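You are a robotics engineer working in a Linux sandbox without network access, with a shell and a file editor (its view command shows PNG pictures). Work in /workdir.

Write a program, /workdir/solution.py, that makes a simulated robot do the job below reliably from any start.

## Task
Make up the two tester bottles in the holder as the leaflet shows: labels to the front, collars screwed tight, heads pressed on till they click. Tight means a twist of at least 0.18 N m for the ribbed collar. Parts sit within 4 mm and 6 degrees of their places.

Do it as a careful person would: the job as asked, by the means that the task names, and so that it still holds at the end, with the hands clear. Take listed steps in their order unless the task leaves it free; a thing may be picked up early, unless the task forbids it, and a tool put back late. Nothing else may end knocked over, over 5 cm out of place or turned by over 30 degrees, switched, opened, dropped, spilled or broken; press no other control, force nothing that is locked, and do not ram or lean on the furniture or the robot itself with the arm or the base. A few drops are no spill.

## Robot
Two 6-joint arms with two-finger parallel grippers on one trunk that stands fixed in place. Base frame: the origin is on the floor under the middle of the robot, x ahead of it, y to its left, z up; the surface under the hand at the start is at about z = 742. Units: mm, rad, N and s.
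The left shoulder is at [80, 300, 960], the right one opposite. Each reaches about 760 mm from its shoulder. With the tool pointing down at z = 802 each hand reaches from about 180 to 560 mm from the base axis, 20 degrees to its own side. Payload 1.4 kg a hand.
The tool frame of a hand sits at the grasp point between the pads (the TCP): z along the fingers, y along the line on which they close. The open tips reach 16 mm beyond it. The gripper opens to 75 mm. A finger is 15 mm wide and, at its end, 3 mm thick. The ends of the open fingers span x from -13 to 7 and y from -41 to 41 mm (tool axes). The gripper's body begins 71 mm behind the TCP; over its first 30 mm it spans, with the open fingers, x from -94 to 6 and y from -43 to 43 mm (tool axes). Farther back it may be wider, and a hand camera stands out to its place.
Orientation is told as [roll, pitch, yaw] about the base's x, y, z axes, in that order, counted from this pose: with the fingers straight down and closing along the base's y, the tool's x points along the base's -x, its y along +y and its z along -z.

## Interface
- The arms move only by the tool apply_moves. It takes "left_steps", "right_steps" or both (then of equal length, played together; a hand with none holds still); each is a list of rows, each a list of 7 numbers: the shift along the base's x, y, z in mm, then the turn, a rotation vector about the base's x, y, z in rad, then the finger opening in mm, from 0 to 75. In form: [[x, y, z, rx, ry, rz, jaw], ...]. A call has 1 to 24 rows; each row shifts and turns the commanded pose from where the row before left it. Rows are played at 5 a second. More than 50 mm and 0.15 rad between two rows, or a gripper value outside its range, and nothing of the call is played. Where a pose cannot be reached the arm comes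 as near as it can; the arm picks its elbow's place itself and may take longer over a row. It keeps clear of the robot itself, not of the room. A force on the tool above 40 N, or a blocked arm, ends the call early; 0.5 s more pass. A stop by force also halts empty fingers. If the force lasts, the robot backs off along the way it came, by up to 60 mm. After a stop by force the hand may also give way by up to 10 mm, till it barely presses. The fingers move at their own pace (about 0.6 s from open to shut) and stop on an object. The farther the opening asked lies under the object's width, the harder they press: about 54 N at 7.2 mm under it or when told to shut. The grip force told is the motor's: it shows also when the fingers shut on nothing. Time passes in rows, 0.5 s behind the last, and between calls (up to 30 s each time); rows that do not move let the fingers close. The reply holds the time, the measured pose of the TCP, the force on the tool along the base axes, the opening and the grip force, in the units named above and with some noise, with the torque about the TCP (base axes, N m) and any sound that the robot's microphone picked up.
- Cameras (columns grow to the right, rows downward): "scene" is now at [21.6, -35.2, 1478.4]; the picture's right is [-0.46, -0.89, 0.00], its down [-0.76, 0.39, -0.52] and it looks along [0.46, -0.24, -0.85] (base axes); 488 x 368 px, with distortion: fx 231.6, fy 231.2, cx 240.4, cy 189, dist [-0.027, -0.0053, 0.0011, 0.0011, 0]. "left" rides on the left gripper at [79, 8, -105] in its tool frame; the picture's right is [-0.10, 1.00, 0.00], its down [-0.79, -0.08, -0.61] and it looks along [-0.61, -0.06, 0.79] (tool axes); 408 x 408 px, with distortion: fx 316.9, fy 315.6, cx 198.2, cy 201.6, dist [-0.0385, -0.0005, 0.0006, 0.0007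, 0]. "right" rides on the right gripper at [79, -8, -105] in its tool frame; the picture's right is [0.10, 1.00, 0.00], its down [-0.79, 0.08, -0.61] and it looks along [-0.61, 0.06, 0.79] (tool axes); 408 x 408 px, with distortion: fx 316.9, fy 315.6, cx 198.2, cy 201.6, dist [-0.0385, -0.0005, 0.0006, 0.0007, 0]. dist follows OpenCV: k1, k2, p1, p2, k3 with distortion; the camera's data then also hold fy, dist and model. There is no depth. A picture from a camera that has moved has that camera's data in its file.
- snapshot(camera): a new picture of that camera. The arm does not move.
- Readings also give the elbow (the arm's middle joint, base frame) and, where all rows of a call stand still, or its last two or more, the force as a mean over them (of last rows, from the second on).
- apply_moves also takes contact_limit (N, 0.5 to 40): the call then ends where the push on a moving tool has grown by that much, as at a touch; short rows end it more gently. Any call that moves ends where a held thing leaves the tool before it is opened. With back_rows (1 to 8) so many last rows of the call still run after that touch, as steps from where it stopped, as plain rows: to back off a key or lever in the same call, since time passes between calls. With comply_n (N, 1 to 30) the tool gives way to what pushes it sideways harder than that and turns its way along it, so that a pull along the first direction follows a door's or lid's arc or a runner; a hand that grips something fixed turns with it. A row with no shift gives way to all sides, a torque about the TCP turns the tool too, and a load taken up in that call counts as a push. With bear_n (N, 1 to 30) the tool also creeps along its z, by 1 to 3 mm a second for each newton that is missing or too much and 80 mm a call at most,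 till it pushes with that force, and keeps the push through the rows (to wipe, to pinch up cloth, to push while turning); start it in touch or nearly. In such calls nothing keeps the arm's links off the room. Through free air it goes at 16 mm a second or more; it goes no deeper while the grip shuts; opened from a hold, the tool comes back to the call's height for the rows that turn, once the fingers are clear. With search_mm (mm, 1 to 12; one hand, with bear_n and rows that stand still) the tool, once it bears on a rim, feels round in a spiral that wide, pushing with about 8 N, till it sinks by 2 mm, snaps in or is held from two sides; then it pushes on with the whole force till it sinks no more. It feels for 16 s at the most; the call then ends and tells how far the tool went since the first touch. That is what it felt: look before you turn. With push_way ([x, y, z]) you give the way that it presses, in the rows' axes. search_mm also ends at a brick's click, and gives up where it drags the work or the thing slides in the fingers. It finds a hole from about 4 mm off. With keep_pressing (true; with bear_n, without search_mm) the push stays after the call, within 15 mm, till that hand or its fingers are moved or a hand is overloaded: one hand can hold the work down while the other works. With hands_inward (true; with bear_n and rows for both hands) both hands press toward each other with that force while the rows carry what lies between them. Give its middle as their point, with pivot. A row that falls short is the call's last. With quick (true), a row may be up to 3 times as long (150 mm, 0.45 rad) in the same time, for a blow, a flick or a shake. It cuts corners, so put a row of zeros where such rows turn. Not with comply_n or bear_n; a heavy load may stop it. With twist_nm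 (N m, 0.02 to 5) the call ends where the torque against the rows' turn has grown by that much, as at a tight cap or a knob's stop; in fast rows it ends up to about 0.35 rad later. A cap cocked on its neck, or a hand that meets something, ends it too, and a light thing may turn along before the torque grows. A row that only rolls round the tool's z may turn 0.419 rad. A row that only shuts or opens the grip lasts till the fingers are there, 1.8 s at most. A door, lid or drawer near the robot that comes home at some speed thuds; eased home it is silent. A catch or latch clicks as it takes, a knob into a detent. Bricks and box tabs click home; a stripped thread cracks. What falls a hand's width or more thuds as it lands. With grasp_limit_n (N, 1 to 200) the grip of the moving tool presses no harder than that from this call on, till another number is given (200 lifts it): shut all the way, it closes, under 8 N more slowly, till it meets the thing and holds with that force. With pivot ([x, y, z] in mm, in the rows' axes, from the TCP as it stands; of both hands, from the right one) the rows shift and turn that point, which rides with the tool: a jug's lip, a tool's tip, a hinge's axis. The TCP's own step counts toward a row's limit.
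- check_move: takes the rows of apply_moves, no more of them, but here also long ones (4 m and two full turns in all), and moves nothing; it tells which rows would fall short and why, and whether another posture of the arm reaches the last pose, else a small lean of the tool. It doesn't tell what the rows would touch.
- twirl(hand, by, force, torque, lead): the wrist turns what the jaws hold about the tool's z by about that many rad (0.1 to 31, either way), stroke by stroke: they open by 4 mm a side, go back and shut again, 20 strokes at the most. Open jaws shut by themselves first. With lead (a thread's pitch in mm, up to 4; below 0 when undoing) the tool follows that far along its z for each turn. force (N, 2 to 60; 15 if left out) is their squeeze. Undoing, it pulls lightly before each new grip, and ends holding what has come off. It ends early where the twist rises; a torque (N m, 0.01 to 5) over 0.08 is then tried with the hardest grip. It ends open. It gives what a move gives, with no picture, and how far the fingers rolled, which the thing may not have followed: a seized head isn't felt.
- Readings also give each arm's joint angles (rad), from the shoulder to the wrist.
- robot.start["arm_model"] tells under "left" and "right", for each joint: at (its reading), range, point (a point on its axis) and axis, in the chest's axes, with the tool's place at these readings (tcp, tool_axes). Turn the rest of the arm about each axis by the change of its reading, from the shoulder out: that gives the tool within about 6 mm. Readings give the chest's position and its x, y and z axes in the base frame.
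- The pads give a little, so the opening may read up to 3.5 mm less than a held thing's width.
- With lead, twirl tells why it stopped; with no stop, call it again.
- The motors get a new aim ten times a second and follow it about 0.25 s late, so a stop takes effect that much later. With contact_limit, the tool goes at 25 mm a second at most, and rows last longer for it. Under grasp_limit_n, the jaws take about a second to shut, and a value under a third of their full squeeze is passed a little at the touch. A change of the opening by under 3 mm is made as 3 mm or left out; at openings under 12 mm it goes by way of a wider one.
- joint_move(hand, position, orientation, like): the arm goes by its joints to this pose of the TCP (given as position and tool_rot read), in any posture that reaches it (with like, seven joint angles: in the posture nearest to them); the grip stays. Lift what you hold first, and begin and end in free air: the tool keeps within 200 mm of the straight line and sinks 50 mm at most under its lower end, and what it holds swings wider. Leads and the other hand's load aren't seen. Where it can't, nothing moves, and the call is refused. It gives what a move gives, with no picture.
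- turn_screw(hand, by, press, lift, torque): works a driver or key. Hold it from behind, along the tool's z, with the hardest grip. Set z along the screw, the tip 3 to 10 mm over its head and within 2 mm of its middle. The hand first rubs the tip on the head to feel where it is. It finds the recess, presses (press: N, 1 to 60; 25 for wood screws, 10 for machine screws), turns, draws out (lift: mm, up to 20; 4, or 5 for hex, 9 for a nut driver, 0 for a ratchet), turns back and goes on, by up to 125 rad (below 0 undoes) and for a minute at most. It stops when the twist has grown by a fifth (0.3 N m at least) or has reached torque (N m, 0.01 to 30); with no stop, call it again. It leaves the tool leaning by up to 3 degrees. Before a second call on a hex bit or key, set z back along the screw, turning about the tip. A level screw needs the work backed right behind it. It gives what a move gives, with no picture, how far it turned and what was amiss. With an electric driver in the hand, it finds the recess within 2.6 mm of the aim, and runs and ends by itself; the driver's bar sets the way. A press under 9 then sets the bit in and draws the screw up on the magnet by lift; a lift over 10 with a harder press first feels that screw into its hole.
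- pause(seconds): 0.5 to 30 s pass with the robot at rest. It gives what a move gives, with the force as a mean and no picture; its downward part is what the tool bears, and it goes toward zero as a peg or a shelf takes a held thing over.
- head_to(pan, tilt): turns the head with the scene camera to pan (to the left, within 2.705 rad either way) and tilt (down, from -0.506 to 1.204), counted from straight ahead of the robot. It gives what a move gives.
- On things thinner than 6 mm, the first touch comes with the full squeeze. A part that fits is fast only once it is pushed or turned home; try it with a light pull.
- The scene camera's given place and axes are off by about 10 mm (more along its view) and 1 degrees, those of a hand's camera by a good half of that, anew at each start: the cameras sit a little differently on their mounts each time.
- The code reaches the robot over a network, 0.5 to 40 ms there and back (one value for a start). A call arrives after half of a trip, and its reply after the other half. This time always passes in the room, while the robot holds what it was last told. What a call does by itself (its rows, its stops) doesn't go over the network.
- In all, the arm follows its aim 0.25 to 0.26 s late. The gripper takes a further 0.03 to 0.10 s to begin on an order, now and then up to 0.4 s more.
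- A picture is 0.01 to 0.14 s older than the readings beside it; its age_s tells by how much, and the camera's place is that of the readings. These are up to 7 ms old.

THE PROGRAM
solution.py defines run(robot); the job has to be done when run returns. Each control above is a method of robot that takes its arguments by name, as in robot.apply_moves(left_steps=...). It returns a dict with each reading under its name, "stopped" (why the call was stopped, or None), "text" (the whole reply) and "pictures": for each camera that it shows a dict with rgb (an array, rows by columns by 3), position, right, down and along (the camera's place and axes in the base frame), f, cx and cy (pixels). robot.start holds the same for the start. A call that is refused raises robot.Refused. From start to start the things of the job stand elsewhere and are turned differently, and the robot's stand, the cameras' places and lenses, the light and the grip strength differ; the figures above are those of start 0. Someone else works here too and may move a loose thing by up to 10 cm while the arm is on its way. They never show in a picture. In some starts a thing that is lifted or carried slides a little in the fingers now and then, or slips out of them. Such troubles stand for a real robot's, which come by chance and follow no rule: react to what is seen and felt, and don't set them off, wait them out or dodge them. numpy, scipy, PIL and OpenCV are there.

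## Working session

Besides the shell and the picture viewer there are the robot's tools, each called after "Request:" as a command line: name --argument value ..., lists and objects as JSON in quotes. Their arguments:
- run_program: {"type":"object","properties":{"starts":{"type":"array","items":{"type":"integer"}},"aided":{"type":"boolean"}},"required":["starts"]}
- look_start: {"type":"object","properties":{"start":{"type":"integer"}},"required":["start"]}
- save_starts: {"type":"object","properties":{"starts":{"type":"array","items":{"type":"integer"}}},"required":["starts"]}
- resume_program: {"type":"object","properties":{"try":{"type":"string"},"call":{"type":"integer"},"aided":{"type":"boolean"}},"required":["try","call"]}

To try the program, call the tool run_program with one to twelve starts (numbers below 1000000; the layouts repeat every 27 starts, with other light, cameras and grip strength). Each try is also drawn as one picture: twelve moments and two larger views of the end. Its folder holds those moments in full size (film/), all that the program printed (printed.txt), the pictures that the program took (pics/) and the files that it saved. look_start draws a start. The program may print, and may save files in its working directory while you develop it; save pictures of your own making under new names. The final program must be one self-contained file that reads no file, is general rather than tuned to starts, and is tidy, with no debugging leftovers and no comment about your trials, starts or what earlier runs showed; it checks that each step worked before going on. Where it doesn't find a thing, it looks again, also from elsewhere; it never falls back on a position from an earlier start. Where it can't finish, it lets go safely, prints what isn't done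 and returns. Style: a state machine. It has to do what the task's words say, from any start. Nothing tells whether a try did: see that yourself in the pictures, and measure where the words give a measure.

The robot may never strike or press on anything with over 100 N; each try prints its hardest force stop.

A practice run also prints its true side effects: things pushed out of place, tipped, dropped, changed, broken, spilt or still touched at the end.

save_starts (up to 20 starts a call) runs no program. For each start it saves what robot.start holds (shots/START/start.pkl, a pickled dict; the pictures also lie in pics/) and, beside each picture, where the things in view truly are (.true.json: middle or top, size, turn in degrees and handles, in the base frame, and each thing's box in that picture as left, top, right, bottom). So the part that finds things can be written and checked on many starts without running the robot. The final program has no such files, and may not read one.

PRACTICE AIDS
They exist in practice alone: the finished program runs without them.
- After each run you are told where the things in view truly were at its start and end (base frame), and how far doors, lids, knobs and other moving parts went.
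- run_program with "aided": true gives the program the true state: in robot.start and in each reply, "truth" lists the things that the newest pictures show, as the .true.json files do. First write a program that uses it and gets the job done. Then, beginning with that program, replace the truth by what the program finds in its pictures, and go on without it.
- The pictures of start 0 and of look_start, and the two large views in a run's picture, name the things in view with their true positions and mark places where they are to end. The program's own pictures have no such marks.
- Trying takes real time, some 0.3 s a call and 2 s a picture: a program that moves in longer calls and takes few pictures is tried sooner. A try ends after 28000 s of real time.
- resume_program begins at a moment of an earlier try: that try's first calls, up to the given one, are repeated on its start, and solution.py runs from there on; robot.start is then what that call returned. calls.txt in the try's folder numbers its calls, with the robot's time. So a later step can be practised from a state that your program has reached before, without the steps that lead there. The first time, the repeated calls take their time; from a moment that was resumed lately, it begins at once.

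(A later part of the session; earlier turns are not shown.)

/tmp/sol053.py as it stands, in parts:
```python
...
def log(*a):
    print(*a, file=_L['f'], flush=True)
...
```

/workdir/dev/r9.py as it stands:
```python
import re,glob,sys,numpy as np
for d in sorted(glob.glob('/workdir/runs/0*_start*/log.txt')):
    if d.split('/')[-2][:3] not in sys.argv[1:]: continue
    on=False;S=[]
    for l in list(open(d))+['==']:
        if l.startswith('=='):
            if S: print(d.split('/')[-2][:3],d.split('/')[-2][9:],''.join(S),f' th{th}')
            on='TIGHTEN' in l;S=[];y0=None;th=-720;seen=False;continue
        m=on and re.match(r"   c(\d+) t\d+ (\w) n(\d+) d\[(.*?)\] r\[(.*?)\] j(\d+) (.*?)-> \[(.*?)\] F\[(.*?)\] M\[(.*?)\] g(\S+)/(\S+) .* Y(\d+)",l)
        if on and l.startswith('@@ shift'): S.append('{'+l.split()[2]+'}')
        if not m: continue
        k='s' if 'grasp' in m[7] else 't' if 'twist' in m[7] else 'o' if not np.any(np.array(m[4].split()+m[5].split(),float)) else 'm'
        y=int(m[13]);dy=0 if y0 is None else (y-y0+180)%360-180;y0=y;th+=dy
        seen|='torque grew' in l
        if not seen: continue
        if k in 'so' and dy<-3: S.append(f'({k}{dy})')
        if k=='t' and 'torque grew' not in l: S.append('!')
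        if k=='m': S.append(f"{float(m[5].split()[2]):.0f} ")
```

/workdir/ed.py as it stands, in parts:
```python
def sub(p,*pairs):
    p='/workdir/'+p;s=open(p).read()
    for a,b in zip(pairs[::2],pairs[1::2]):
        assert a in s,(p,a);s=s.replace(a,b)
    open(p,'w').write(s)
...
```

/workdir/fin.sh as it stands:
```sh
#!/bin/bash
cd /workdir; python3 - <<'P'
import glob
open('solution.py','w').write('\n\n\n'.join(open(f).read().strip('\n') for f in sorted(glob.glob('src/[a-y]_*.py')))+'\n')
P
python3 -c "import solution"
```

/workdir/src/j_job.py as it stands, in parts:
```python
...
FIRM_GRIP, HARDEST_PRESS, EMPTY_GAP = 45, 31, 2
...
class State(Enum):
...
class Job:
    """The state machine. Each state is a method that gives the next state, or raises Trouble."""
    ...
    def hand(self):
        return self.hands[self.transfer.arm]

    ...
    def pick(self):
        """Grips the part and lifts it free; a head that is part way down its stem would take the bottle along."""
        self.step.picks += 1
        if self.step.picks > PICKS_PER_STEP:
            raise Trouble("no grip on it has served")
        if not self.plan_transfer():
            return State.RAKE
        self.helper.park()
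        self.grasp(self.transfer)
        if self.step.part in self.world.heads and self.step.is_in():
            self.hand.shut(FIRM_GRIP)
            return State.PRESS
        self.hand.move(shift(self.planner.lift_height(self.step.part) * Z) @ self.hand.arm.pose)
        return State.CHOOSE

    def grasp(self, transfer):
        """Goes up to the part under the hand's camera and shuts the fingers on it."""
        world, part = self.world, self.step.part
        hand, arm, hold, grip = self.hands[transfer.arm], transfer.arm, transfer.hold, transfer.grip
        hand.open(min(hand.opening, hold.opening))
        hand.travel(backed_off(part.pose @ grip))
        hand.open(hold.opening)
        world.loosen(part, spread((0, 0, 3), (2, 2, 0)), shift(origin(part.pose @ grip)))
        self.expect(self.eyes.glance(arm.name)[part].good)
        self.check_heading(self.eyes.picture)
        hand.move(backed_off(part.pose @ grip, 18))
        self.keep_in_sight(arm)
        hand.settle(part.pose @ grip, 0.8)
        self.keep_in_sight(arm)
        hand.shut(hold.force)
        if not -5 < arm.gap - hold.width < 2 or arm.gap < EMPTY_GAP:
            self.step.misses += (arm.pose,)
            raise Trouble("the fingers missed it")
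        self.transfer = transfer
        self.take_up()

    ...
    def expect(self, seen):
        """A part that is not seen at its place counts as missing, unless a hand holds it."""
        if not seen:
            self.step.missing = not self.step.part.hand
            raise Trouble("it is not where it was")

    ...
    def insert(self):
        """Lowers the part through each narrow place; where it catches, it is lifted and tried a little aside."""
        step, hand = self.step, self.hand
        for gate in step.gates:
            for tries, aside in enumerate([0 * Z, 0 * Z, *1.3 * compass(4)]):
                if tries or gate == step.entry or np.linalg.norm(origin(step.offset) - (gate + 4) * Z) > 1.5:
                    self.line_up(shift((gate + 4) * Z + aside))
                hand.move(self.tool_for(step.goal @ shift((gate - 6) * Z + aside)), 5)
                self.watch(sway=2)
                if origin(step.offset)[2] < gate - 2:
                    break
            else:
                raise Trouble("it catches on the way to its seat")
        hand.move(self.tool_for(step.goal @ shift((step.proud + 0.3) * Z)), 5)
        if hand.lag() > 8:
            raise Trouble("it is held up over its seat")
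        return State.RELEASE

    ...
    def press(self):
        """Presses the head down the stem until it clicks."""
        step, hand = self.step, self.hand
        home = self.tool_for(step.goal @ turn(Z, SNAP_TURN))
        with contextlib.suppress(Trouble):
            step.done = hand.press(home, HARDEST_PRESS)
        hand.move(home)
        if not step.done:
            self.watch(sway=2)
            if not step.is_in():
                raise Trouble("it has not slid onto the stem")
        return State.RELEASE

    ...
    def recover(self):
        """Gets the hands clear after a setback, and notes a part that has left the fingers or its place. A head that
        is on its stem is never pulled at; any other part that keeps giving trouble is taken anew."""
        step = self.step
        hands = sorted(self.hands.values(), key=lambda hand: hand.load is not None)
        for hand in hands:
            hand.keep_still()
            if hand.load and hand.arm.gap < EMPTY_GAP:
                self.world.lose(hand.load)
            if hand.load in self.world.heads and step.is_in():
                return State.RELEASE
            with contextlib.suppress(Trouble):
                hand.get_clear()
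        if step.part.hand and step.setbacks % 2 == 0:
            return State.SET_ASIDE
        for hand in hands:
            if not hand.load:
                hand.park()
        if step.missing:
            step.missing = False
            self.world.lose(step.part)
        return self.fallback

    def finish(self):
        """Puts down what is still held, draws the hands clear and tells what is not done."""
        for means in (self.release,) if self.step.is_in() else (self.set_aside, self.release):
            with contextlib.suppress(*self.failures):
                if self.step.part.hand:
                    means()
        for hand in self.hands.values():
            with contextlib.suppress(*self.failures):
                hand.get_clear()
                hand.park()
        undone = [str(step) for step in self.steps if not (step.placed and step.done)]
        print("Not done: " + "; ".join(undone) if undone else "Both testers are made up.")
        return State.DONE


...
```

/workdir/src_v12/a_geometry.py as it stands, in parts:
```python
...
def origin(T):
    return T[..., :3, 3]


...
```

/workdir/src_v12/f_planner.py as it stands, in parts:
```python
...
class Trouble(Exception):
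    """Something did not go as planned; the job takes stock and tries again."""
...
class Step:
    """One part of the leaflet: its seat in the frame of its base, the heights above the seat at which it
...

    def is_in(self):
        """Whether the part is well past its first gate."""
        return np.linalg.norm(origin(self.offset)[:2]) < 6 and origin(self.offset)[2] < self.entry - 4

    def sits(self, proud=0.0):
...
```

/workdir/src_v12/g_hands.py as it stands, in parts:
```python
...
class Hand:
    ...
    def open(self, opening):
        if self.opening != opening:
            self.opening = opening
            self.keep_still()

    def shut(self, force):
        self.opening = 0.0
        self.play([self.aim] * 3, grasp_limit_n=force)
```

```bash
cd /workdir; PYTHONPATH=. python3 - <<'E'
from ed import *
sub('src/f_planner.py','''    def is_in(self):
        """Whether the part is well past its first gate."""
        return np.linalg.norm(origin(self.offset)[:2]) < 6 and origin(self.offset)[2] < self.entry - 4
''','''    def is_past(self, gate):
        return np.linalg.norm(origin(self.offset)[:2]) < 6 and origin(self.offset)[2] < gate - 4
''')
sub('src/j_job.py','''"""Grips the part and lifts it free; a head that is part way down its stem would take the bottle along."""''',
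'''"""Grips the part and lifts it free, unless it only has to be brought further down."""''',
'''        if self.step.part in self.world.heads and self.step.is_in():
            self.hand.shut(FIRM_GRIP)
            return State.PRESS
''','''        if self.has_caught():
            self.hand.shut(FIRM_GRIP)
            return State.PRESS if self.step.part in self.world.heads else State.INSERT
''','''    def grasp(self, transfer):''','''    def has_caught(self):
        """Whether the part is so far down on the thread or the stem that it would take the bottle along if lifted."""
        return self.step.part in self.world.collars + self.world.heads and self.step.is_past(self.step.gates[-1])

    def grasp(self, transfer):''',
'''        for gate in step.gates:
''','''        for gate in itertools.dropwhile(step.is_past, step.gates):
''','''            if not step.is_in():
''','''            if not self.has_caught():
''','''A head that
        is on its stem is never pulled at; any other part that keeps giving trouble is taken anew."""''','''A part that
        has caught is never pulled at; any other part that keeps giving trouble is taken anew."""''',
'if hand.load in self.world.heads and step.is_in():','if hand.load and self.has_caught():',
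'self.step.is_in() else','self.step.is_past(self.step.entry) else',
'"""Lowers the part through each narrow place; where it catches, it is lifted','"""Lowers the part through each narrow place; where it sticks, it is lifted',
'"it catches on the way to its seat"','"it sticks on the way to its seat"')
E
grep -n "is_in\b" src/*; python3 - <<'E'
import re,glob,numpy as np
o=[]
for d in sorted(glob.glob('/workdir/runs/077_*')):
    L=open(d+'/log.txt').read()
    for b in re.findall(r'== PERCH.*?(?=\n== )',L,re.S):
        s=re.findall(r'seat\[(.*?)\]',b); o.append(f"{d[-3:]} n{len(s)} [{s[-1]}]")
print('; '.join(o))
o=[]
for d in sorted(glob.glob('/workdir/runs/077_*')):
    L=open(d+'/log.txt').read()
    for b in re.findall(r'== CHECK step[89].*?(?=\n== )',L,re.S):
        o.append(d[-3:]+' '+' '.join(f"{a}/{y}" for a,y in re.findall(r'he\d(\d+:\d+) seat.*?yaw(\S+)',b)))
print('; '.join(o))
E
./lg.sh 077_362 '== INSERT step3' '== SET_ASIDE' 1 | grep -B4 "Trouble" | cut -c1-220
cat > dev/e35.py <<'E'
_ck=Job.check;_n=[0]
def _check(j):
    _n[0]+=1
    if _n[0]>1: return _ck(j)
    o=Step.sits; Step.sits=lambda *a:False
    try: return _ck(j)
    finally: Step.sits=o
Job.check=_check
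_in=Job.insert;_m=[0]
def _insert(j):
    r=_in(j)
    if j.step is j.steps[7] and not _m[0]: _m[0]=1; raise Trouble('false alarm')
    return r
Job.insert=_insert
E
./mk.sh dev/e35.py "RESUME='/workdir/runs/069_start341/st/c319_CHECK.job'" "STOP=lambda job,i: job.step.setbacks>2 or (i==7 and job.state is State.TIGHTEN)"
```

```text
350 n5 [ 0.4 -0.7  8.3]; 350 n16 [ 4.7 -1.1 10.1]; 350 n8 [0.5 0.9 9.6]; 350 n6 [-0.3 -0.8  9.4]; 350 n13 [-0.6 -0.2  8.7]; 358 n8 [-0.2 -1.1  9.4]; 358 n7 [ 1.   0.6 10.6]; 361 n5 [ 0.3 -0.4  9.2]; 361 n5 [-0.2  0.1  8.2]; 362 n7 [-0.1 -0.   9.6]; 362 n7 [0.5 0.2 9.8]; 362 n10 [-0.6  0.1  9. ]; 364 n7 [ 0.7 -0.5  9.4]; 364 n8 [-0.  -0.4  9.9]; 364 n10 [-0.3 -0.5 10. ]; 365 n6 [-0.3 -0.4  9.3]; 365 n5 [0.2 0.5 8.6]; 367 n7 [-0.4 -0.4  8.8]; 367 n16 [-0.4  1.3  8.3]; 368 n5 [-0.   0.5  8.6]; 368 n6 [ 1.2 -0.6 10.3]
350 28:80/-0.1 66:63/-1.0 114:75/1.7 119:81/1.4; 350 65:85/-0.6 114:88/1.8; 358 31:83/-0.3 112:87/1.4; 358 69:73/3.5 66:70/5.0 116:75/0.2 115:89/-0.1; 361 74:85/1.8 111:84/0.5 75:84/0.3; 361 65:83/-0.3 119:80/0.9 67:82/0.6; 362 9:75/1.2 109:89/0.7; 362 70:77/-1.0 69:77/-2.6 108:84/0.7; 364 34:88/-0.4 111:89/0.1; 364 69:75/3.0 65:75/2.6 107:77/0.2 105:81/0.1; 365 37:82/-1.2 101:81/1.1; 365 68:83/2.1 108:87/1.0; 367 34:84/-2.0 111:88/1.3 34:84/1.2; 367 71:82/0.4 117:80/0.4; 368 34:85/-2.9 108:88/0.0; 368 69:86/-0.8 116:75/0.5 119:79/0.4
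  p96 r pibo246:90 piri157:79 seat[-0.1 1.4 27.3] ax[-0.7 -0.1] btilt0.9 inhand[0.3 0. 7.4] a[-38. 0.] T[20.4 9.4 -6.7]/1 T[21.2 9.7 -7.1]/1
  p97 l pibo184:93 piri50:78 seat[-0. 1.5 27.4] ax[-0.7 -0. ] btilt1.0 inhand[0.2 0. 7.5] a[-38. 0.] T[20.4 9.5 -6.1]/1 T[21. 9.7 -7.5]/1
   c215 t310 r n6 d[2.2 -0.1 -24.4] r[0.4 0.1 0. ] j0 -> [473.6 -76.6 916.1] F[0. 0.6 5.2] M[-0.05, 0.01, -0.03] g35.6/6.3
      lag [-6.2 -3. -7.4] [1.2 7.5 0.1 31.2 0.8 0.2]
!! Trouble it is held up over its seat
--
  p106 r pibo286:49 piri105:60 seat[-0.1 1.3 25.9] ax[2.3 -0.3] btilt0.1 inhand[-8. 0.4 -4.4] a[-44. 2.8] T[20.5 9.5 -0.5]/17 T[22.3 7.1 -8.4]/1
  p107 l pibo158:93 piri14:94 seat[-3.1 4.1 25.7] ax[1.5 0.6] btilt1.3 inhand[-8.3 0.4 -4.1] a[-44.2 2.8] T[20.5 9.9 -0.3]/17 T[24. 5.8 -8.1]/1
   c240 t340 r n7 d[3.1 -3. -25. ] r[1.2 -1.5 -0. ] j0 -> [478.6 -79.2 904.6] F[-5.2 -1.5 9.3] M[-0.15, -0.05, -0.03] g35.3/9.0
      lag [-4.7 -5.3 -9.7] [-0.9 7.4 8.7 19.1 13.6 1.1]
!! Trouble it is held up over its seat
```

Request:
resume_program --try "069_start341" --call 319 --aided true

```text
start 341: the program ran to its end; ended at 593 s after 125 calls; force stops 0; side effects: none; picture: runs/078_start341/film.png
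truly, at the start (base frame, mm): green bottle middle [543.0, 86.0, 833.0], turned -80.0 degrees; pump middle [540.0, -307.0, 858.0], turned -88.0 degrees; pink bottle middle [531.0, 209.0, 833.0], turned -90.0 degrees; pink neck ring middle [396.0, 133.0, 755.0], turned 170.0 degrees; pump middle [542.0, -377.0, 858.0], turned -88.0 degrees; ribbed collar middle [450.0, -267.0, 763.0], turned -88.0 degrees; pump head middle [441.0, -370.0, 764.0], turned -88.0 degrees; ribbed collar middle [452.0, -319.0, 763.0], turned -88.0 degrees; pump head middle [443.0, -420.0, 764.0], turned -88.0 degrees; bottle board middle [492.0, 159.0, 749.0], turned -90.0 degrees; pump board middle [493.0, -344.0, 829.0], turned -88.0 degrees
truly, at the end (base frame, mm): green bottle middle [468.0, -36.0, 837.0], turned -91.0 degrees; green neck ring middle [468.0, -37.0, 891.0], turned -150.0 degrees; pump middle [468.0, -35.0, 862.0], turned -68.0 degrees; pink bottle middle [469.0, -136.0, 837.0], turned -90.0 degrees; pink neck ring middle [470.0, -136.0, 891.0], turned 168.0 degrees; pump middle [469.0, -136.0, 862.0], turned -61.0 degrees; ribbed collar middle [468.0, -36.0, 912.0], turned -40.0 degrees; pump head middle [441.0, -370.0, 764.0], turned -88.0 degrees; ribbed collar middle [469.0, -136.0, 918.0], turned -14.0 degrees; pump head middle [443.0, -420.0, 764.0], turned -88.0 degrees; bottle holder middle [463.0, -86.0, 771.0], turned -90.0 degrees; pump board middle [493.0, -344.0, 829.0], turned -88.0 degrees; bottle board middle [492.0, 159.0, 749.0], turned -90.0 degrees; tester leaflet middle [778.0, -39.0, 877.0], turned -82.0 degrees
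collar for the green bottle: it does not sit right
collar for the pink bottle: false alarm
```

```bash
cd /workdir; grep "^==\|^!!" runs/078_start341/log.txt | cut -c1-60 | tr '\n' ';'; python3 dev/r9.py 078
```

```text
== CHECK step6 collar call319 cpu1;!! Trouble it does not sit right;== RECOVER step6 collar call322 cpu1;== CHOOSE step6 collar call326 cpu2;== PICK step6 collar call327 cpu2;== INSERT step6 collar call338 cpu4;== RELEASE step6 collar call339 cpu4;== CHECK step6 collar call341 cpu4;== CHOOSE step6 collar call343 cpu5;== TIGHTEN step6 collar call344 cpu5;== CHOOSE step6 collar call397 cpu7;== PICK step7 collar call398 cpu7;== CHOOSE step7 collar call410 cpu9;== CARRY step7 collar call411 cpu9;== INSERT step7 collar call417 cpu11;!! Trouble false alarm;== RECOVER step7 collar call437 cpu14;== RELEASE step7 collar call439 cpu14;== CHECK step7 collar call441 cpu14;== CHOOSE step7 collar call443 cpu15;== TIGHTEN step7 collar call444 cpu15;078 341 49 2 1 {0.4}-0   th17
```

```bash
cd /workdir; ./fin.sh; rm -rf src_v13; cp -r src src_v13; cp solution.py final_v13.py; diff final_v12.py final_v13.py | grep '^>' ; awk 'length>135' solution.py | wc -l; grep -n "open(['\"]\|pickle\|truth" solution.py
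```

```text
>     def is_past(self, gate):
>         return np.linalg.norm(origin(self.offset)[:2]) < 6 and origin(self.offset)[2] < gate - 4
>         """Clears the view and finds the large things with the scene camera, or else with the raised hands."""
>         """Where to look: at the last place, where the scene camera makes the part out, and round about."""
>         """Grips the part and lifts it free, unless it only has to be brought further down."""
>         if self.has_caught():
>             return State.PRESS if self.step.part in self.world.heads else State.INSERT
>     def has_caught(self):
>         """Whether the part is so far down on the thread or the stem that it would take the bottle along if lifted."""
>         return self.step.part in self.world.collars + self.world.heads and self.step.is_past(self.step.gates[-1])
> 
>         alike = [each for each in self.steps if each.part.shape is step.part.shape and each.part.known and not each.done]
>         """Lowers the part through each narrow place; where it sticks, it is lifted and tried a little aside."""
>         for gate in itertools.dropwhile(step.is_past, step.gates):
>                 raise Trouble("it sticks on the way to its seat")
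>             if not self.has_caught():
>         """Sees whether the part stays at its seat; the scene camera has the best view of a label. Of a head that has
>         clicked only the heading is in doubt."""
>         step, world, slack = self.step, self.world, spread(5, 4)
>         if step.done:
>             slack = spread((0.3, 0.3, 3), 0.5)
>             world.put(step.part, self.as_turned(step.goal), slack, step.base, frame=step.goal)
>         seen = any([self.eyes.track(step.part, arm.name, slack, pinch).good for arm in (far, near)])
>             self.eyes.track(step.part, far.name, slack, pinch)
>         """Gets the hands clear after a setback, and notes a part that has left the fingers or its place. A part that
>         has caught is never pulled at; any other part that keeps giving trouble is taken anew."""
>             if hand.load and self.has_caught():
>         for means in (self.release,) if self.step.is_past(self.step.entry) else (self.set_aside, self.release):
0
```

Request:
run_program --starts '[369,370,371,372,373,374,375,376,377,378,379,380]' --aided false

```text
start 369: the program ran to its end; ended at 816 s after 604 calls; force stops 0; side effects: none; picture: runs/079_start369/film.png
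truly, at the start (base frame, mm): green bottle middle [599.0, 212.0, 836.0], turned -95.0 degrees; green neck ring middle [530.0, 351.0, 762.0], turned 97.0 degrees; pump middle [587.0, -204.0, 861.0], turned -93.0 degrees; pink bottle middle [607.0, 312.0, 836.0], turned -95.0 degrees; pink neck ring middle [534.0, 198.0, 762.0], turned 57.0 degrees; pump middle [583.0, -274.0, 861.0], turned -93.0 degrees; ribbed collar middle [487.0, -122.0, 764.0], turned -7.0 degrees; pump head middle [483.0, -257.0, 767.0], turned -93.0 degrees; ribbed collar middle [481.0, -189.0, 766.0], turned -179.0 degrees; pump head middle [480.0, -307.0, 767.0], turned -93.0 degrees; pump board middle [537.0, -236.0, 832.0], turned -93.0 degrees; bottle board middle [563.0, 265.0, 752.0], turned -95.0 degrees; bottle holder middle [521.0, 20.0, 774.0], turned -93.0 degrees; teal t-shirt middle [745.0, -457.0, 776.0], its own corners (two of the hem, then the upper outer ends) [[807.0, -478.0, 750.0], [783.0, -390.0, 750.0], [755.0, -361.0, 749.0], [785.0, -541.0, 749.0]], the middle of its top edge [647.0, -430.0, 750.0], 20% lying open; orange towel middle [781.0, 462.0, 774.0], its own corners [[822.0, 341.0, 749.0], [737.0, 473.0, 751.0], [825.0, 500.0, 785.0], [812.0, 382.0, 791.0]], 17% lying open
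truly, at the end (base frame, mm): green bottle middle [528.0, 69.0, 840.0], turned -93.0 degrees; green neck ring middle [528.0, 69.0, 894.0], turned 58.0 degrees; pump middle [529.0, 70.0, 865.0], turned -62.0 degrees; pink bottle middle [523.0, -30.0, 840.0], turned -93.0 degrees; pink neck ring middle [524.0, -29.0, 894.0], turned 15.0 degrees; pump middle [523.0, -29.0, 865.0], turned -58.0 degrees; ribbed collar middle [528.0, 69.0, 915.0], turned -53.0 degrees; pump head middle [516.0, 71.0, 959.0], turned -94.0 degrees; ribbed collar middle [523.0, -30.0, 915.0], turned 171.0 degrees; pump head middle [510.0, -29.0, 959.0], turned -93.0 degrees
green bottle for the holder: it is not where it was
Both testers are made up.

start 370: the program ran to its end; ended at 982 s after 660 calls; force stops 0; side effects: none; picture: runs/079_start370/film.png
truly, at the start (base frame, mm): green bottle middle [556.0, 198.0, 831.0], turned -176.0 degrees; pump middle [624.0, -189.0, 856.0], turned -84.0 degrees; pink bottle middle [549.0, 349.0, 831.0], turned 33.0 degrees; pink neck ring middle [436.0, 238.0, 757.0], turned 25.0 degrees; pump middle [632.0, -259.0, 856.0], turned -84.0 degrees; ribbed collar middle [532.0, -156.0, 761.0], turned -84.0 degrees; pump head middle [530.0, -259.0, 762.0], turned -84.0 degrees; ribbed collar middle [538.0, -208.0, 761.0], turned -84.0 degrees; pump head middle [543.0, -313.0, 762.0], turned 59.0 degrees; bottle board middle [505.0, 266.0, 747.0], turned -79.0 degrees
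truly, at the end (base frame, mm): green bottle middle [517.0, 68.0, 835.0], turned -82.0 degrees; green neck ring middle [516.0, 67.0, 889.0], turned -56.0 degrees; pump middle [518.0, 68.0, 860.0], turned -46.0 degrees; pink bottle middle [531.0, -31.0, 835.0], turned -82.0 degrees; pink neck ring middle [530.0, -31.0, 889.0], turned -9.0 degrees; pump middle [532.0, -31.0, 860.0], turned -57.0 degrees; ribbed collar middle [531.0, -31.0, 910.0], turned -84.0 degrees; pump head middle [505.0, 66.0, 954.0], turned -80.0 degrees; ribbed collar middle [517.0, 68.0, 910.0], turned -128.0 degrees; pump head middle [518.0, -33.0, 954.0], turned -82.0 degrees
pink bottle for the holder: it is not where it was
head for the pink bottle: the right arm fell short
head for the pink bottle: it is not where it was
Both testers are made up.

start 371: the program ran to its end; ended at 820 s after 602 calls; force stops 0; side effects: none; picture: runs/079_start371/film.png
truly, at the start (base frame, mm): green bottle middle [544.0, 141.0, 832.0], turned -131.0 degrees; green neck ring middle [455.0, 270.0, 758.0], turned -120.0 degrees; pump middle [477.0, -270.0, 857.0], turned -100.0 degrees; pink bottle middle [575.0, 247.0, 832.0], turned -159.0 degrees; pink neck ring middle [429.0, 165.0, 758.0], turned -174.0 degrees; pump middle [465.0, -339.0, 857.0], turned -100.0 degrees; ribbed collar middle [398.0, -212.0, 762.0], turned -100.0 degrees; pump head middle [367.0, -310.0, 763.0], turned -100.0 degrees; ribbed collar middle [389.0, -263.0, 762.0], turned -100.0 degrees; pump head middle [358.0, -360.0, 763.0], turned -100.0 degrees; bottle board middle [513.0, 209.0, 748.0], turned -97.0 degrees; pump board middle [424.0, -296.0, 828.0], turned -100.0 degrees
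truly, at the end (base frame, mm): green bottle middle [453.0, 8.0, 836.0], turned -101.0 degrees; green neck ring middle [452.0, 8.0, 890.0], turned -174.0 degrees; pump middle [454.0, 9.0, 861.0], turned -61.0 degrees; pink bottle middle [435.0, -90.0, 836.0], turned -100.0 degrees; pink neck ring middle [434.0, -90.0, 890.0], turned -171.0 degrees; pump middle [436.0, -91.0, 861.0], turned -25.0 degrees; ribbed collar middle [435.0, -90.0, 911.0], turned -79.0 degrees; pump head middle [441.0, 11.0, 956.0], turned -101.0 degrees; ribbed collar middle [453.0, 8.0, 911.0], turned -159.0 degrees; pump head middle [423.0, -89.0, 955.0], turned -100.0 degrees; pump board middle [424.0, -296.0, 828.0], turned -100.0 degrees; teal t-shirt middle [603.0, -541.0, 772.0], its own corners (two of the hem, then the upper outer ends) [[662.0, -570.0, 746.0], [649.0, -479.0, 746.0], [624.0, -447.0, 746.0], [631.0, -630.0, 746.0]], the middle of its top edge [509.0, -503.0, 746.0], 20% lying open
Both testers are made up.

start 372: the program ran to its end; ended at 766 s after 546 calls; force stops 0; side effects: none; picture: runs/079_start372/film.png
truly, at the start (base frame, mm): green bottle middle [494.0, 297.0, 825.0], turned -87.0 degrees; green neck ring middle [423.0, 402.0, 751.0], turned -33.0 degrees; pump middle [522.0, -117.0, 850.0], turned -87.0 degrees; pink bottle middle [493.0, 437.0, 825.0], turned -120.0 degrees; pink neck ring middle [419.0, 274.0, 751.0], turned 61.0 degrees; pump middle [525.0, -187.0, 850.0], turned -87.0 degrees; ribbed collar middle [432.0, -78.0, 755.0], turned -87.0 degrees; pump head middle [424.0, -181.0, 756.0], turned -87.0 degrees; ribbed collar middle [435.0, -130.0, 755.0], turned -87.0 degrees; pump head middle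 [427.0, -230.0, 756.0], turned -87.0 degrees; bottle holder middle [433.0, 99.0, 763.0], turned -87.0 degrees; bottle board middle [451.0, 345.0, 741.0], turned -87.0 degrees; pump board middle [476.0, -154.0, 821.0], turned -87.0 degrees
truly, at the end (base frame, mm): green bottle middle [435.0, 149.0, 829.0], turned -87.0 degrees; green neck ring middle [435.0, 150.0, 883.0], turned -92.0 degrees; pump middle [436.0, 149.0, 854.0], turned -53.0 degrees; pink bottle middle [440.0, 49.0, 829.0], turned -87.0 degrees; pink neck ring middle [440.0, 48.0, 883.0], turned 24.0 degrees; pump middle [441.0, 49.0, 854.0], turned -53.0 degrees; ribbed collar middle [435.0, 149.0, 904.0], turned -112.0 degrees; pump head middle [423.0, 148.0, 948.0], turned -85.0 degrees; ribbed collar middle [440.0, 49.0, 904.0], turned -80.0 degrees; pump head middle [428.0, 48.0, 948.0], turned -87.0 degrees; bottle board middle [451.0, 345.0, 741.0], turned -87.0 degrees
Both testers are made up.

start 373: the program ran to its end; ended at 819 s after 567 calls; force stops 0; side effects: none; picture: runs/079_start373/film.png
truly, at the start (base frame, mm): green bottle middle [564.0, 50.0, 836.0], turned 164.0 degrees; green neck ring middle [482.0, 173.0, 761.0], turned 70.0 degrees; pump middle [500.0, -355.0, 861.0], turned -103.0 degrees; pink bottle middle [587.0, 137.0, 836.0], turned 137.0 degrees; pink neck ring middle [480.0, 114.0, 762.0], turned 163.0 degrees; pump middle [485.0, -423.0, 861.0], turned -103.0 degrees; ribbed collar middle [426.0, -260.0, 765.0], turned -138.0 degrees; pump head middle [389.0, -390.0, 767.0], turned -103.0 degrees; ribbed collar middle [412.0, -344.0, 766.0], turned -103.0 degrees; pump head middle [378.0, -439.0, 767.0], turned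 -103.0 degrees; bottle board middle [556.0, 110.0, 752.0], turned -103.0 degrees; pump board middle [446.0, -378.0, 832.0], turned -103.0 degrees; teal t-shirt middle [614.0, -631.0, 776.0], its own corners (two of the hem, then the upper outer ends) [[672.0, -662.0, 750.0], [663.0, -571.0, 750.0], [639.0, -538.0, 749.0], [639.0, -720.0, 749.0]], the middle of its top edge [522.0, -588.0, 750.0], 20% lying open; orange towel middle [803.0, 269.0, 775.0], its own corners [[823.0, 143.0, 750.0], [762.0, 287.0, 752.0], [852.0, 299.0, 786.0], [820.0, 186.0, 791.0]], 17% lying open; bottle holder middle [473.0, -123.0, 774.0], turned -103.0 degrees
truly, at the end (base frame, mm): green bottle middle [488.0, -75.0, 840.0], turned -103.0 degrees; green neck ring middle [488.0, -76.0, 894.0], turned 68.0 degrees; pump middle [489.0, -75.0, 865.0], turned -75.0 degrees; pink bottle middle [466.0, -173.0, 840.0], turned -103.0 degrees; pink neck ring middle [465.0, -172.0, 894.0], turned 119.0 degrees; pump middle [467.0, -173.0, 865.0], turned -62.0 degrees; ribbed collar middle [488.0, -75.0, 915.0], turned 171.0 degrees; pump head middle [476.0, -72.0, 959.0], turned -102.0 degrees; ribbed collar middle [466.0, -173.0, 915.0], turned -36.0 degrees; pump head middle [454.0, -170.0, 959.0], turned -102.0 degrees; pump board middle [446.0, -378.0, 832.0], turned -103.0 degrees
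Both testers are made up.

start 374: the program ran to its end; ended at 892 s after 623 calls; force stops 0; side effects: none; picture: runs/079_start374/film.png
truly, at the start (base frame, mm): green bottle middle [450.0, 308.0, 830.0], turned -84.0 degrees; green neck ring middle [322.0, 435.0, 754.0], turned 70.0 degrees; pump middle [563.0, -79.0, 855.0], turned -77.0 degrees; pink bottle middle [422.0, 446.0, 830.0], turned 119.0 degrees; pink neck ring middle [433.0, 367.0, 756.0], turned 4.0 degrees; pump middle [578.0, -147.0, 855.0], turned -77.0 degrees; ribbed collar middle [468.0, -56.0, 760.0], turned -77.0 degrees; pump head middle [478.0, -159.0, 761.0], turned -77.0 degrees; ribbed collar middle [479.0, -107.0, 760.0], turned -77.0 degrees; pump head middle [489.0, -208.0, 761.0], turned -77.0 degrees; pump board middle [524.0, -124.0, 826.0], turned -77.0 degrees; bottle holder middle [439.0, 118.0, 768.0], turned -77.0 degrees; bottle board middle [405.0, 354.0, 746.0], turned -84.0 degrees; teal t-shirt middle [785.0, -279.0, 770.0], its own corners (two of the hem, then the upper outer ends) [[850.0, -283.0, 744.0], [803.0, -204.0, 744.0], [767.0, -185.0, 743.0], [846.0, -350.0, 743.0]], the middle of its top edge [683.0, -281.0, 744.0], 20% lying open
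truly, at the end (base frame, mm): green bottle middle [432.0, 169.0, 834.0], turned -77.0 degrees; green neck ring middle [432.0, 169.0, 888.0], turned -74.0 degrees; pump middle [433.0, 169.0, 859.0], turned -42.0 degrees; pink bottle middle [454.0, 71.0, 834.0], turned -77.0 degrees; pink neck ring middle [453.0, 71.0, 888.0], turned -41.0 degrees; pump middle [455.0, 71.0, 859.0], turned -23.0 degrees; ribbed collar middle [454.0, 71.0, 909.0], turned -122.0 degrees; pump head middle [420.0, 166.0, 953.0], turned -77.0 degrees; ribbed collar middle [432.0, 169.0, 909.0], turned -63.0 degrees; pump head middle [442.0, 68.0, 953.0], turned -77.0 degrees; bottle board middle [405.0, 354.0, 746.0], turned -84.0 degrees
pink bottle for the holder: it is not where it was
pump for the pink bottle: it can't be made out in the fingers
Both testers are made up.

start 375: the program ran to its end; ended at 801 s after 559 calls; force stops 0; side effects: none; picture: runs/079_start375/film.png
truly, at the start (base frame, mm): green bottle middle [496.0, 183.0, 819.0], turned -110.0 degrees; green neck ring middle [453.0, 244.0, 745.0], turned 50.0 degrees; pump middle [582.0, -216.0, 844.0], turned -83.0 degrees; pink bottle middle [545.0, 286.0, 819.0], turned -157.0 degrees; pink neck ring middle [411.0, 186.0, 745.0], turned 27.0 degrees; pump middle [591.0, -285.0, 844.0], turned -83.0 degrees; ribbed collar middle [489.0, -184.0, 749.0], turned -83.0 degrees; pump head middle [490.0, -287.0, 750.0], turned -83.0 degrees; ribbed collar middle [496.0, -236.0, 749.0], turned -83.0 degrees; pump head middle [496.0, -337.0, 750.0], turned -83.0 degrees; bottle board middle [475.0, 243.0, 735.0], turned -110.0 degrees
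truly, at the end (base frame, mm): green bottle middle [475.0, 43.0, 823.0], turned -83.0 degrees; green neck ring middle [474.0, 42.0, 877.0], turned -11.0 degrees; pump middle [476.0, 43.0, 848.0], turned -53.0 degrees; pink bottle middle [488.0, -57.0, 823.0], turned -83.0 degrees; pink neck ring middle [487.0, -57.0, 877.0], turned -18.0 degrees; pump middle [488.0, -57.0, 848.0], turned -58.0 degrees; ribbed collar middle [475.0, 43.0, 898.0], turned -37.0 degrees; pump head middle [463.0, 42.0, 942.0], turned -84.0 degrees; ribbed collar middle [488.0, -57.0, 898.0], turned -19.0 degrees; pump head middle [475.0, -58.0, 942.0], turned -83.0 degrees
collar for the green bottle: it is not where it was
Both testers are made up.

start 376: the program ran to its end; ended at 801 s after 598 calls; force stops 0; side effects: none; picture: runs/079_start376/film.png
truly, at the start (base frame, mm): green bottle middle [534.0, 226.0, 836.0], turned 3.0 degrees; green neck ring middle [501.0, 359.0, 762.0], turned 104.0 degrees; pump middle [594.0, -184.0, 861.0], turned -89.0 degrees; pink bottle middle [560.0, 326.0, 836.0], turned -97.0 degrees; pink neck ring middle [454.0, 241.0, 762.0], turned 26.0 degrees; pump middle [595.0, -254.0, 861.0], turned -89.0 degrees; ribbed collar middle [505.0, -142.0, 766.0], turned -89.0 degrees; pump head middle [494.0, -244.0, 767.0], turned -89.0 degrees; ribbed collar middle [506.0, -194.0, 766.0], turned -89.0 degrees; pump head middle [494.0, -294.0, 767.0], turned -89.0 degrees; bottle board middle [514.0, 281.0, 752.0], turned -97.0 degrees; pump board middle [546.0, -219.0, 832.0], turned -89.0 degrees; bottle holder middle [513.0, 35.0, 774.0], turned -89.0 degrees; teal t-shirt middle [769.0, -425.0, 776.0], its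 own corners (two of the hem, then the upper outer ends) [[832.0, -443.0, 750.0], [803.0, -356.0, 750.0], [772.0, -329.0, 749.0], [814.0, -507.0, 749.0]], the middle of its top edge [669.0, -406.0, 750.0], 20% lying open; orange towel middle [742.0, 493.0, 774.0], its own corners [[791.0, 376.0, 749.0], [697.0, 501.0, 751.0], [783.0, 534.0, 785.0], [779.0, 416.0, 791.0]], 17% lying open
truly, at the end (base frame, mm): green bottle middle [517.0, 85.0, 840.0], turned -89.0 degrees; green neck ring middle [516.0, 85.0, 894.0], turned 37.0 degrees; pump middle [517.0, 85.0, 865.0], turned -41.0 degrees; pink bottle middle [518.0, -14.0, 840.0], turned -89.0 degrees; pink neck ring middle [518.0, -14.0, 894.0], turned -13.0 degrees; pump middle [518.0, -14.0, 865.0], turned -62.0 degrees; ribbed collar middle [517.0, 85.0, 915.0], turned -104.0 degrees; pump head middle [504.0, 85.0, 959.0], turned -90.0 degrees; ribbed collar middle [518.0, -14.0, 915.0], turned -84.0 degrees; pump head middle [505.0, -14.0, 959.0], turned -90.0 degrees; bottle board middle [514.0, 281.0, 752.0], turned -97.0 degrees
Both testers are made up.

start 377: the program ran to its end; ended at 900 s after 611 calls; force stops 0; side effects: none; picture: runs/079_start377/film.png
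truly, at the start (base frame, mm): green bottle middle [552.0, 47.0, 819.0], turned -104.0 degrees; green neck ring middle [444.0, 165.0, 741.0], turned 83.0 degrees; pump middle [459.0, -357.0, 844.0], turned -104.0 degrees; pink bottle middle [581.0, 157.0, 819.0], turned -33.0 degrees; pink neck ring middle [458.0, 94.0, 745.0], turned -171.0 degrees; pump middle [442.0, -425.0, 844.0], turned -104.0 degrees; ribbed collar middle [369.0, -274.0, 749.0], turned 1.0 degrees; pump head middle [346.0, -390.0, 750.0], turned -104.0 degrees; ribbed collar middle [371.0, -345.0, 749.0], turned -104.0 degrees; pump head middle [333.0, -460.0, 750.0], turned 61.0 degrees; pump board middle [404.0, -380.0, 815.0], turned -104.0 degrees; bottle holder middle [437.0, -125.0, 757.0], turned -104.0 degrees; bottle board middle [525.0, 105.0, 735.0], turned -104.0 degrees
truly, at the end (base frame, mm): green bottle middle [454.0, -77.0, 823.0], turned -105.0 degrees; green neck ring middle [454.0, -77.0, 877.0], turned 73.0 degrees; pump middle [454.0, -78.0, 848.0], turned -55.0 degrees; pink bottle middle [429.0, -175.0, 823.0], turned -106.0 degrees; pink neck ring middle [429.0, -175.0, 877.0], turned 141.0 degrees; pump middle [430.0, -176.0, 848.0], turned -42.0 degrees; ribbed collar middle [454.0, -77.0, 898.0], turned 10.0 degrees; pump head middle [442.0, -74.0, 942.0], turned -105.0 degrees; ribbed collar middle [429.0, -175.0, 898.0], turned -23.0 degrees; pump head middle [417.0, -173.0, 942.0], turned -105.0 degrees; pump board middle [404.0, -380.0, 815.0], turned -104.0 degrees; teal t-shirt middle [566.0, -636.0, 759.0], its own corners (two of the hem, then the upper outer ends) [[623.0, -669.0, 733.0], [616.0, -577.0, 733.0], [594.0, -544.0, 732.0], [589.0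, -726.0, 732.0]], the middle of its top edge [475.0, -591.0, 733.0], 20% lying open
Both testers are made up.

start 378: the program ran to its end; ended at 1020 s after 631 calls; force stops 0; side effects: none; picture: runs/079_start378/film.png
truly, at the start (base frame, mm): green bottle middle [530.0, -23.0, 825.0], turned 27.0 degrees; green neck ring middle [397.0, 76.0, 748.0], turned -99.0 degrees; pump middle [417.0, -440.0, 850.0], turned -104.0 degrees; pink bottle middle [531.0, 63.0, 825.0], turned -104.0 degrees; pink neck ring middle [371.0, -28.0, 748.0], turned 112.0 degrees; pump middle [400.0, -508.0, 850.0], turned -104.0 degrees; ribbed collar middle [342.0, -377.0, 755.0], turned -104.0 degrees; pump head middle [305.0, -473.0, 756.0], turned -104.0 degrees; ribbed collar middle [329.0, -428.0, 755.0], turned -104.0 degrees; pump head middle [293.0, -522.0, 756.0], turned -104.0 degrees; pump board middle [362.0, -462.0, 821.0], turned -104.0 degrees; bottle board middle [480.0, 23.0, 741.0], turned -104.0 degrees
truly, at the end (base frame, mm): green bottle middle [410.0, -159.0, 829.0], turned -103.0 degrees; green neck ring middle [410.0, -160.0, 883.0], turned -94.0 degrees; pump middle [410.0, -159.0, 854.0], turned -67.0 degrees; pink bottle middle [386.0, -257.0, 829.0], turned -104.0 degrees; pink neck ring middle [386.0, -255.0, 883.0], turned 76.0 degrees; pump middle [386.0, -257.0, 854.0], turned -64.0 degrees; ribbed collar middle [410.0, -159.0, 904.0], turned -20.0 degrees; pump head middle [398.0, -157.0, 948.0], turned -103.0 degrees; ribbed collar middle [386.0, -257.0, 904.0], turned -39.0 degrees; pump head middle [374.0, -254.0, 949.0], turned -104.0 degrees; pump board middle [363.0, -461.0, 821.0], turned -104.0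 degrees; bottle holder middle [393.0, -207.0, 763.0], turned -104.0 degrees
head for the pink bottle: the fingers missed it
head for the pink bottle: it is not where it was
head for the pink bottle: the right arm stopped in row 10 (right hand): the held thing left the tool; the commanded pose is now the measured one
Both testers are made up.

start 379: the program ran to its end; ended at 811 s after 584 calls; force stops 0; side effects: none; picture: runs/079_start379/film.png
truly, at the start (base frame, mm): green bottle middle [578.0, 166.0, 834.0], turned -107.0 degrees; green neck ring middle [472.0, 256.0, 757.0], turned -87.0 degrees; pump middle [498.0, -234.0, 859.0], turned -102.0 degrees; pink bottle middle [608.0, 261.0, 834.0], turned -107.0 degrees; pink neck ring middle [524.0, 217.0, 760.0], turned 19.0 degrees; pump middle [483.0, -303.0, 859.0], turned -102.0 degrees; ribbed collar middle [426.0, -142.0, 762.0], turned -21.0 degrees; pump head middle [387.0, -271.0, 765.0], turned -102.0 degrees; ribbed collar middle [410.0, -225.0, 764.0], turned -102.0 degrees; pump head middle [376.0, -320.0, 765.0], turned -102.0 degrees; bottle board middle [555.0, 225.0, 750.0], turned -107.0 degrees; pump board middle [443.0, -259.0, 830.0], turned -102.0 degrees; bottle holder middle [467.0, -3.0, 772.0], turned -102.0 degrees
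truly, at the end (base frame, mm): green bottle middle [481.0, 44.0, 838.0], turned -102.0 degrees; green neck ring middle [480.0, 45.0, 892.0], turned -103.0 degrees; pump middle [482.0, 44.0, 863.0], turned -50.0 degrees; pink bottle middle [461.0, -52.0, 838.0], turned -103.0 degrees; pink neck ring middle [460.0, -52.0, 892.0], turned -36.0 degrees; pump middle [461.0, -52.0, 863.0], turned -55.0 degrees; ribbed collar middle [481.0, 44.0, 913.0], turned -94.0 degrees; pump head middle [448.0, -50.0, 957.0], turned -102.0 degrees; ribbed collar middle [461.0, -52.0, 913.0], turned -88.0 degrees; pump head middle [469.0, 46.0, 957.0], turned -101.0 degrees; pump board middle [443.0, -259.0, 830.0], turned -102.0 degrees
Both testers are made up.

start 380: the program ran to its end; ended at 891 s after 623 calls; force stops 1, the hardest at 40 N; side effects: none; picture: runs/079_start380/film.png
truly, at the start (base frame, mm): green bottle middle [524.0, 74.0, 833.0], turned -97.0 degrees; green neck ring middle [427.0, 152.0, 759.0], turned -75.0 degrees; pump middle [465.0, -324.0, 858.0], turned -100.0 degrees; pink bottle middle [558.0, 203.0, 833.0], turned -174.0 degrees; pink neck ring middle [410.0, 77.0, 759.0], turned -163.0 degrees; pump middle [453.0, -393.0, 858.0], turned -100.0 degrees; ribbed collar middle [386.0, -266.0, 763.0], turned -100.0 degrees; pump head middle [375.0, -382.0, 762.0], turned 78.0 degrees; ribbed collar middle [377.0, -318.0, 763.0], turned -100.0 degrees; pump head middle [346.0, -414.0, 764.0], turned -100.0 degrees; pump board middle [412.0, -350.0, 829.0], turned -100.0 degrees; bottle holder middle [427.0, -94.0, 771.0], turned -100.0 degrees; bottle board middle [490.0, 129.0, 749.0], turned -97.0 degrees
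truly, at the end (base frame, mm): green bottle middle [440.0, -45.0, 837.0], turned -101.0 degrees; green neck ring middle [442.0, -45.0, 891.0], turned -102.0 degrees; pump middle [441.0, -45.0, 862.0], turned -66.0 degrees; pink bottle middle [423.0, -143.0, 837.0], turned -100.0 degrees; pink neck ring middle [423.0, -143.0, 891.0], turned -172.0 degrees; pump middle [423.0, -143.0, 862.0], turned -40.0 degrees; ribbed collar middle [440.0, -45.0, 912.0], turned -125.0 degrees; pump head middle [410.0, -141.0, 956.0], turned -100.0 degrees; ribbed collar middle [423.0, -143.0, 912.0], turned -78.0 degrees; pump head middle [428.0, -42.0, 956.0], turned -100.0 degrees; pump board middle [411.0, -350.0, 829.0], turned -100.0 degrees; teal t-shirt middle [591.0, -595.0, 773.0], its own corners (two of the hem, then the upper outer ends) [[650.0, -624.0, 747.0], [637.0, -533.0, 747.0], [612.0, -501.0, 746.0], [620.0, -683.0, 746.0]], the middle of its top edge [497.0, -557.0, 747.0], 20% lying open
collar for the pink bottle: the right arm stopped in row 1 (right hand): the force on the tool passed its limit at 40 N (the readings are from after the stop); the commanded pose is now the measured one
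Both testers are made up.
```

```bash
cd /workdir && cmp solution.py runs/079_start369/solution.py && echo same; cat mk.sh; echo ----; cat fin.sh; echo ----; cat dev/e18.py; ls; wc -l solution.py
```

```text
same
#!/bin/bash
# mk.sh [extra python lines | file]
cd /workdir; { for f in src/[a-y]_*.py; do cat $f; echo; done; cat dev/z_dev.py; for a in "$@"; do if [ -f "$a" ]; then cat "$a"; else echo "$a"; fi; done; } > solution.py; python3 -c "import solution"
----
#!/bin/bash
cd /workdir; python3 - <<'P'
import glob
open('solution.py','w').write('\n\n\n'.join(open(f).read().strip('\n') for f in sorted(glob.glob('src/[a-y]_*.py')))+'\n')
P
python3 -c "import solution"
----
def EXPERIMENT(job):
    w=job.world
    for h in job.hands.values(): h.opening=h.arm.gap; h.opening=min(h.opening,75); job.eyes.set_camera(h.arm)
    job.eyes.snapshot('scene')
    T={x['name']:x for x in _L['truth']}; a,b=(np.array(T[c+' bottle']['centre']) for c in COLOURS)
    H=shift((a+b)/2-w.bottles[0].shape.middle[2]*Z)@turn(Z,np.arctan2(-(a-b)[0],(a-b)[1]))@shift((-POCKET_X,0,-PLATE_TOP))
    w.put(w.table,shift(origin(H)*Z),spread(0,(0,0,1))); w.put(w.holder,H,spread((0,0,1),(1,1,.1)),w.table)
    w.put(w.pump_board,H@shift((30,-256,0)),spread((0,0,4),(10,10,.1)),w.table)
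    for s in job.steps: w.put(s.part,s.goal,spread((.2,.2,1),(.7,.7,.3)),s.base,frame=s.goal)
    job.eyes.look('scene')
    for i in (6,7):
        step=job.step=job.steps[i]; job.state=State.TIGHTEN
        al=shift(origin(step.goal))@step.hold.grips(range(10,41,10)).reshape(-1,4,4)
        al=al[np.abs(al[:,:3,1]@step.goal[:3,0])<.1]
        C={a:job.planner.handling_cost(a,al,0,step.hold,w.stack_on(step.base)) for a in job.hands}
        arm=min(C,key=lambda a:C[a].min()); hand=job.hands[arm]; g=inverse(step.goal)@al[C[arm].argmin()]
        g=turn(Z,np.arctan(g[0,1]/g[1,1]))@g
        mid=carry(w.holder.pose,80*Z)
        for aside,d in ((0,400),(-.5,280),(.5,280)): job.eyes.go_and_look(arm,mid,arm.bearing(mid)+aside,d,behind=[w.holder,*w.bottles])
        at=lambda d: step.goal@turn(Z,d*DEG)@g
        hand.open(step.hold.opening); hand.travel(backed_off(at(6),80)); job.eyes.look(arm.name); hand.move(backed_off(at(6),30)); job.eyes.look(arm.name); hand.move(at(6)); job.eyes.look(arm.name)
        hand.move(at(6)); Y=lambda:int(_yaw(hand.reply)[2:]); M=lambda:hand.reply[arm.name+'_moment'][2]
        y0,m0=Y(),M(); hand.shut(FIRM_GRIP); o=[]
        for d in np.arange(6,-10.1,-1):
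            hand.move(at(d),8); o.append(f"{M():.2f}@{(Y()-y0+180)%360-180}")
            if M()>.5: break
        print(COLOURS[i-6],'free',m0,'| Nm@deg',' '.join(o))
        hand.open(step.hold.opening); hand.move(at(0)); hand.move(backed_off(at(0),80)); hand.park()
_run=run
def run(robot):
    robot.start['pictures']={c:robot.snapshot(camera=c)['pictures'][c] for c in ('left','right')}
    _run(robot)
dev
ed.py
fin.sh
final_v11.py
final_v12.py
final_v13.py
lg.sh
mk.sh
pics
runs
shots
solution.py
src
src_v1
src_v10
src_v11
src_v12
src_v13
src_v2
src_v3
src_v4
src_v5
src_v6
src_v7
src_v8
src_v9
start0
tab.py
2444 solution.py
```

```bash
cd /workdir && ./mk.sh dev/e18.py && ls runs/079_start380
```

```text
calls.txt
film
film.png
pics
printed.txt
solution.py
```

Request:
resume_program --try "079_start380" --call 623 --aided true

```text
start 380: the program ran to its end; ended at 967 s after 63 calls; force stops 1, the hardest at 40 N; side effects: none; picture: runs/080_start380/film.png
truly, at the start (base frame, mm): green bottle middle [524.0, 74.0, 833.0], turned -97.0 degrees; green neck ring middle [427.0, 152.0, 759.0], turned -75.0 degrees; pump middle [465.0, -324.0, 858.0], turned -100.0 degrees; pink bottle middle [558.0, 203.0, 833.0], turned -174.0 degrees; pink neck ring middle [410.0, 77.0, 759.0], turned -163.0 degrees; pump middle [453.0, -393.0, 858.0], turned -100.0 degrees; ribbed collar middle [386.0, -266.0, 763.0], turned -100.0 degrees; pump head middle [375.0, -382.0, 762.0], turned 78.0 degrees; ribbed collar middle [377.0, -318.0, 763.0], turned -100.0 degrees; pump head middle [346.0, -414.0, 764.0], turned -100.0 degrees; pump board middle [412.0, -350.0, 829.0], turned -100.0 degrees; bottle holder middle [427.0, -94.0, 771.0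], turned -100.0 degrees; bottle board middle [490.0, 129.0, 749.0], turned -97.0 degrees
truly, at the end (base frame, mm): green bottle middle [441.0, -46.0, 837.0], turned -102.0 degrees; green neck ring middle [442.0, -46.0, 891.0], turned -103.0 degrees; pump middle [441.0, -45.0, 862.0], turned -67.0 degrees; pink bottle middle [423.0, -144.0, 837.0], turned -102.0 degrees; pink neck ring middle [423.0, -143.0, 891.0], turned -174.0 degrees; pump middle [424.0, -143.0, 862.0], turned -42.0 degrees; ribbed collar middle [441.0, -46.0, 912.0], turned -127.0 degrees; pump head middle [411.0, -141.0, 956.0], turned -101.0 degrees; ribbed collar middle [423.0, -144.0, 912.0], turned -80.0 degrees; pump head middle [429.0, -43.0, 956.0], turned -101.0 degrees; pump board middle [411.0, -350.0, 829.0], turned -100.0 degrees
green free 0.0 | Nm@deg -0.01@0 0.06@0 0.22@-1 0.32@0 0.48@0 0.52@0
pink free 0.01 | Nm@deg 0.01@0 0.05@0 0.02@0 0.24@0 0.33@-1 0.48@0 0.59@0
```

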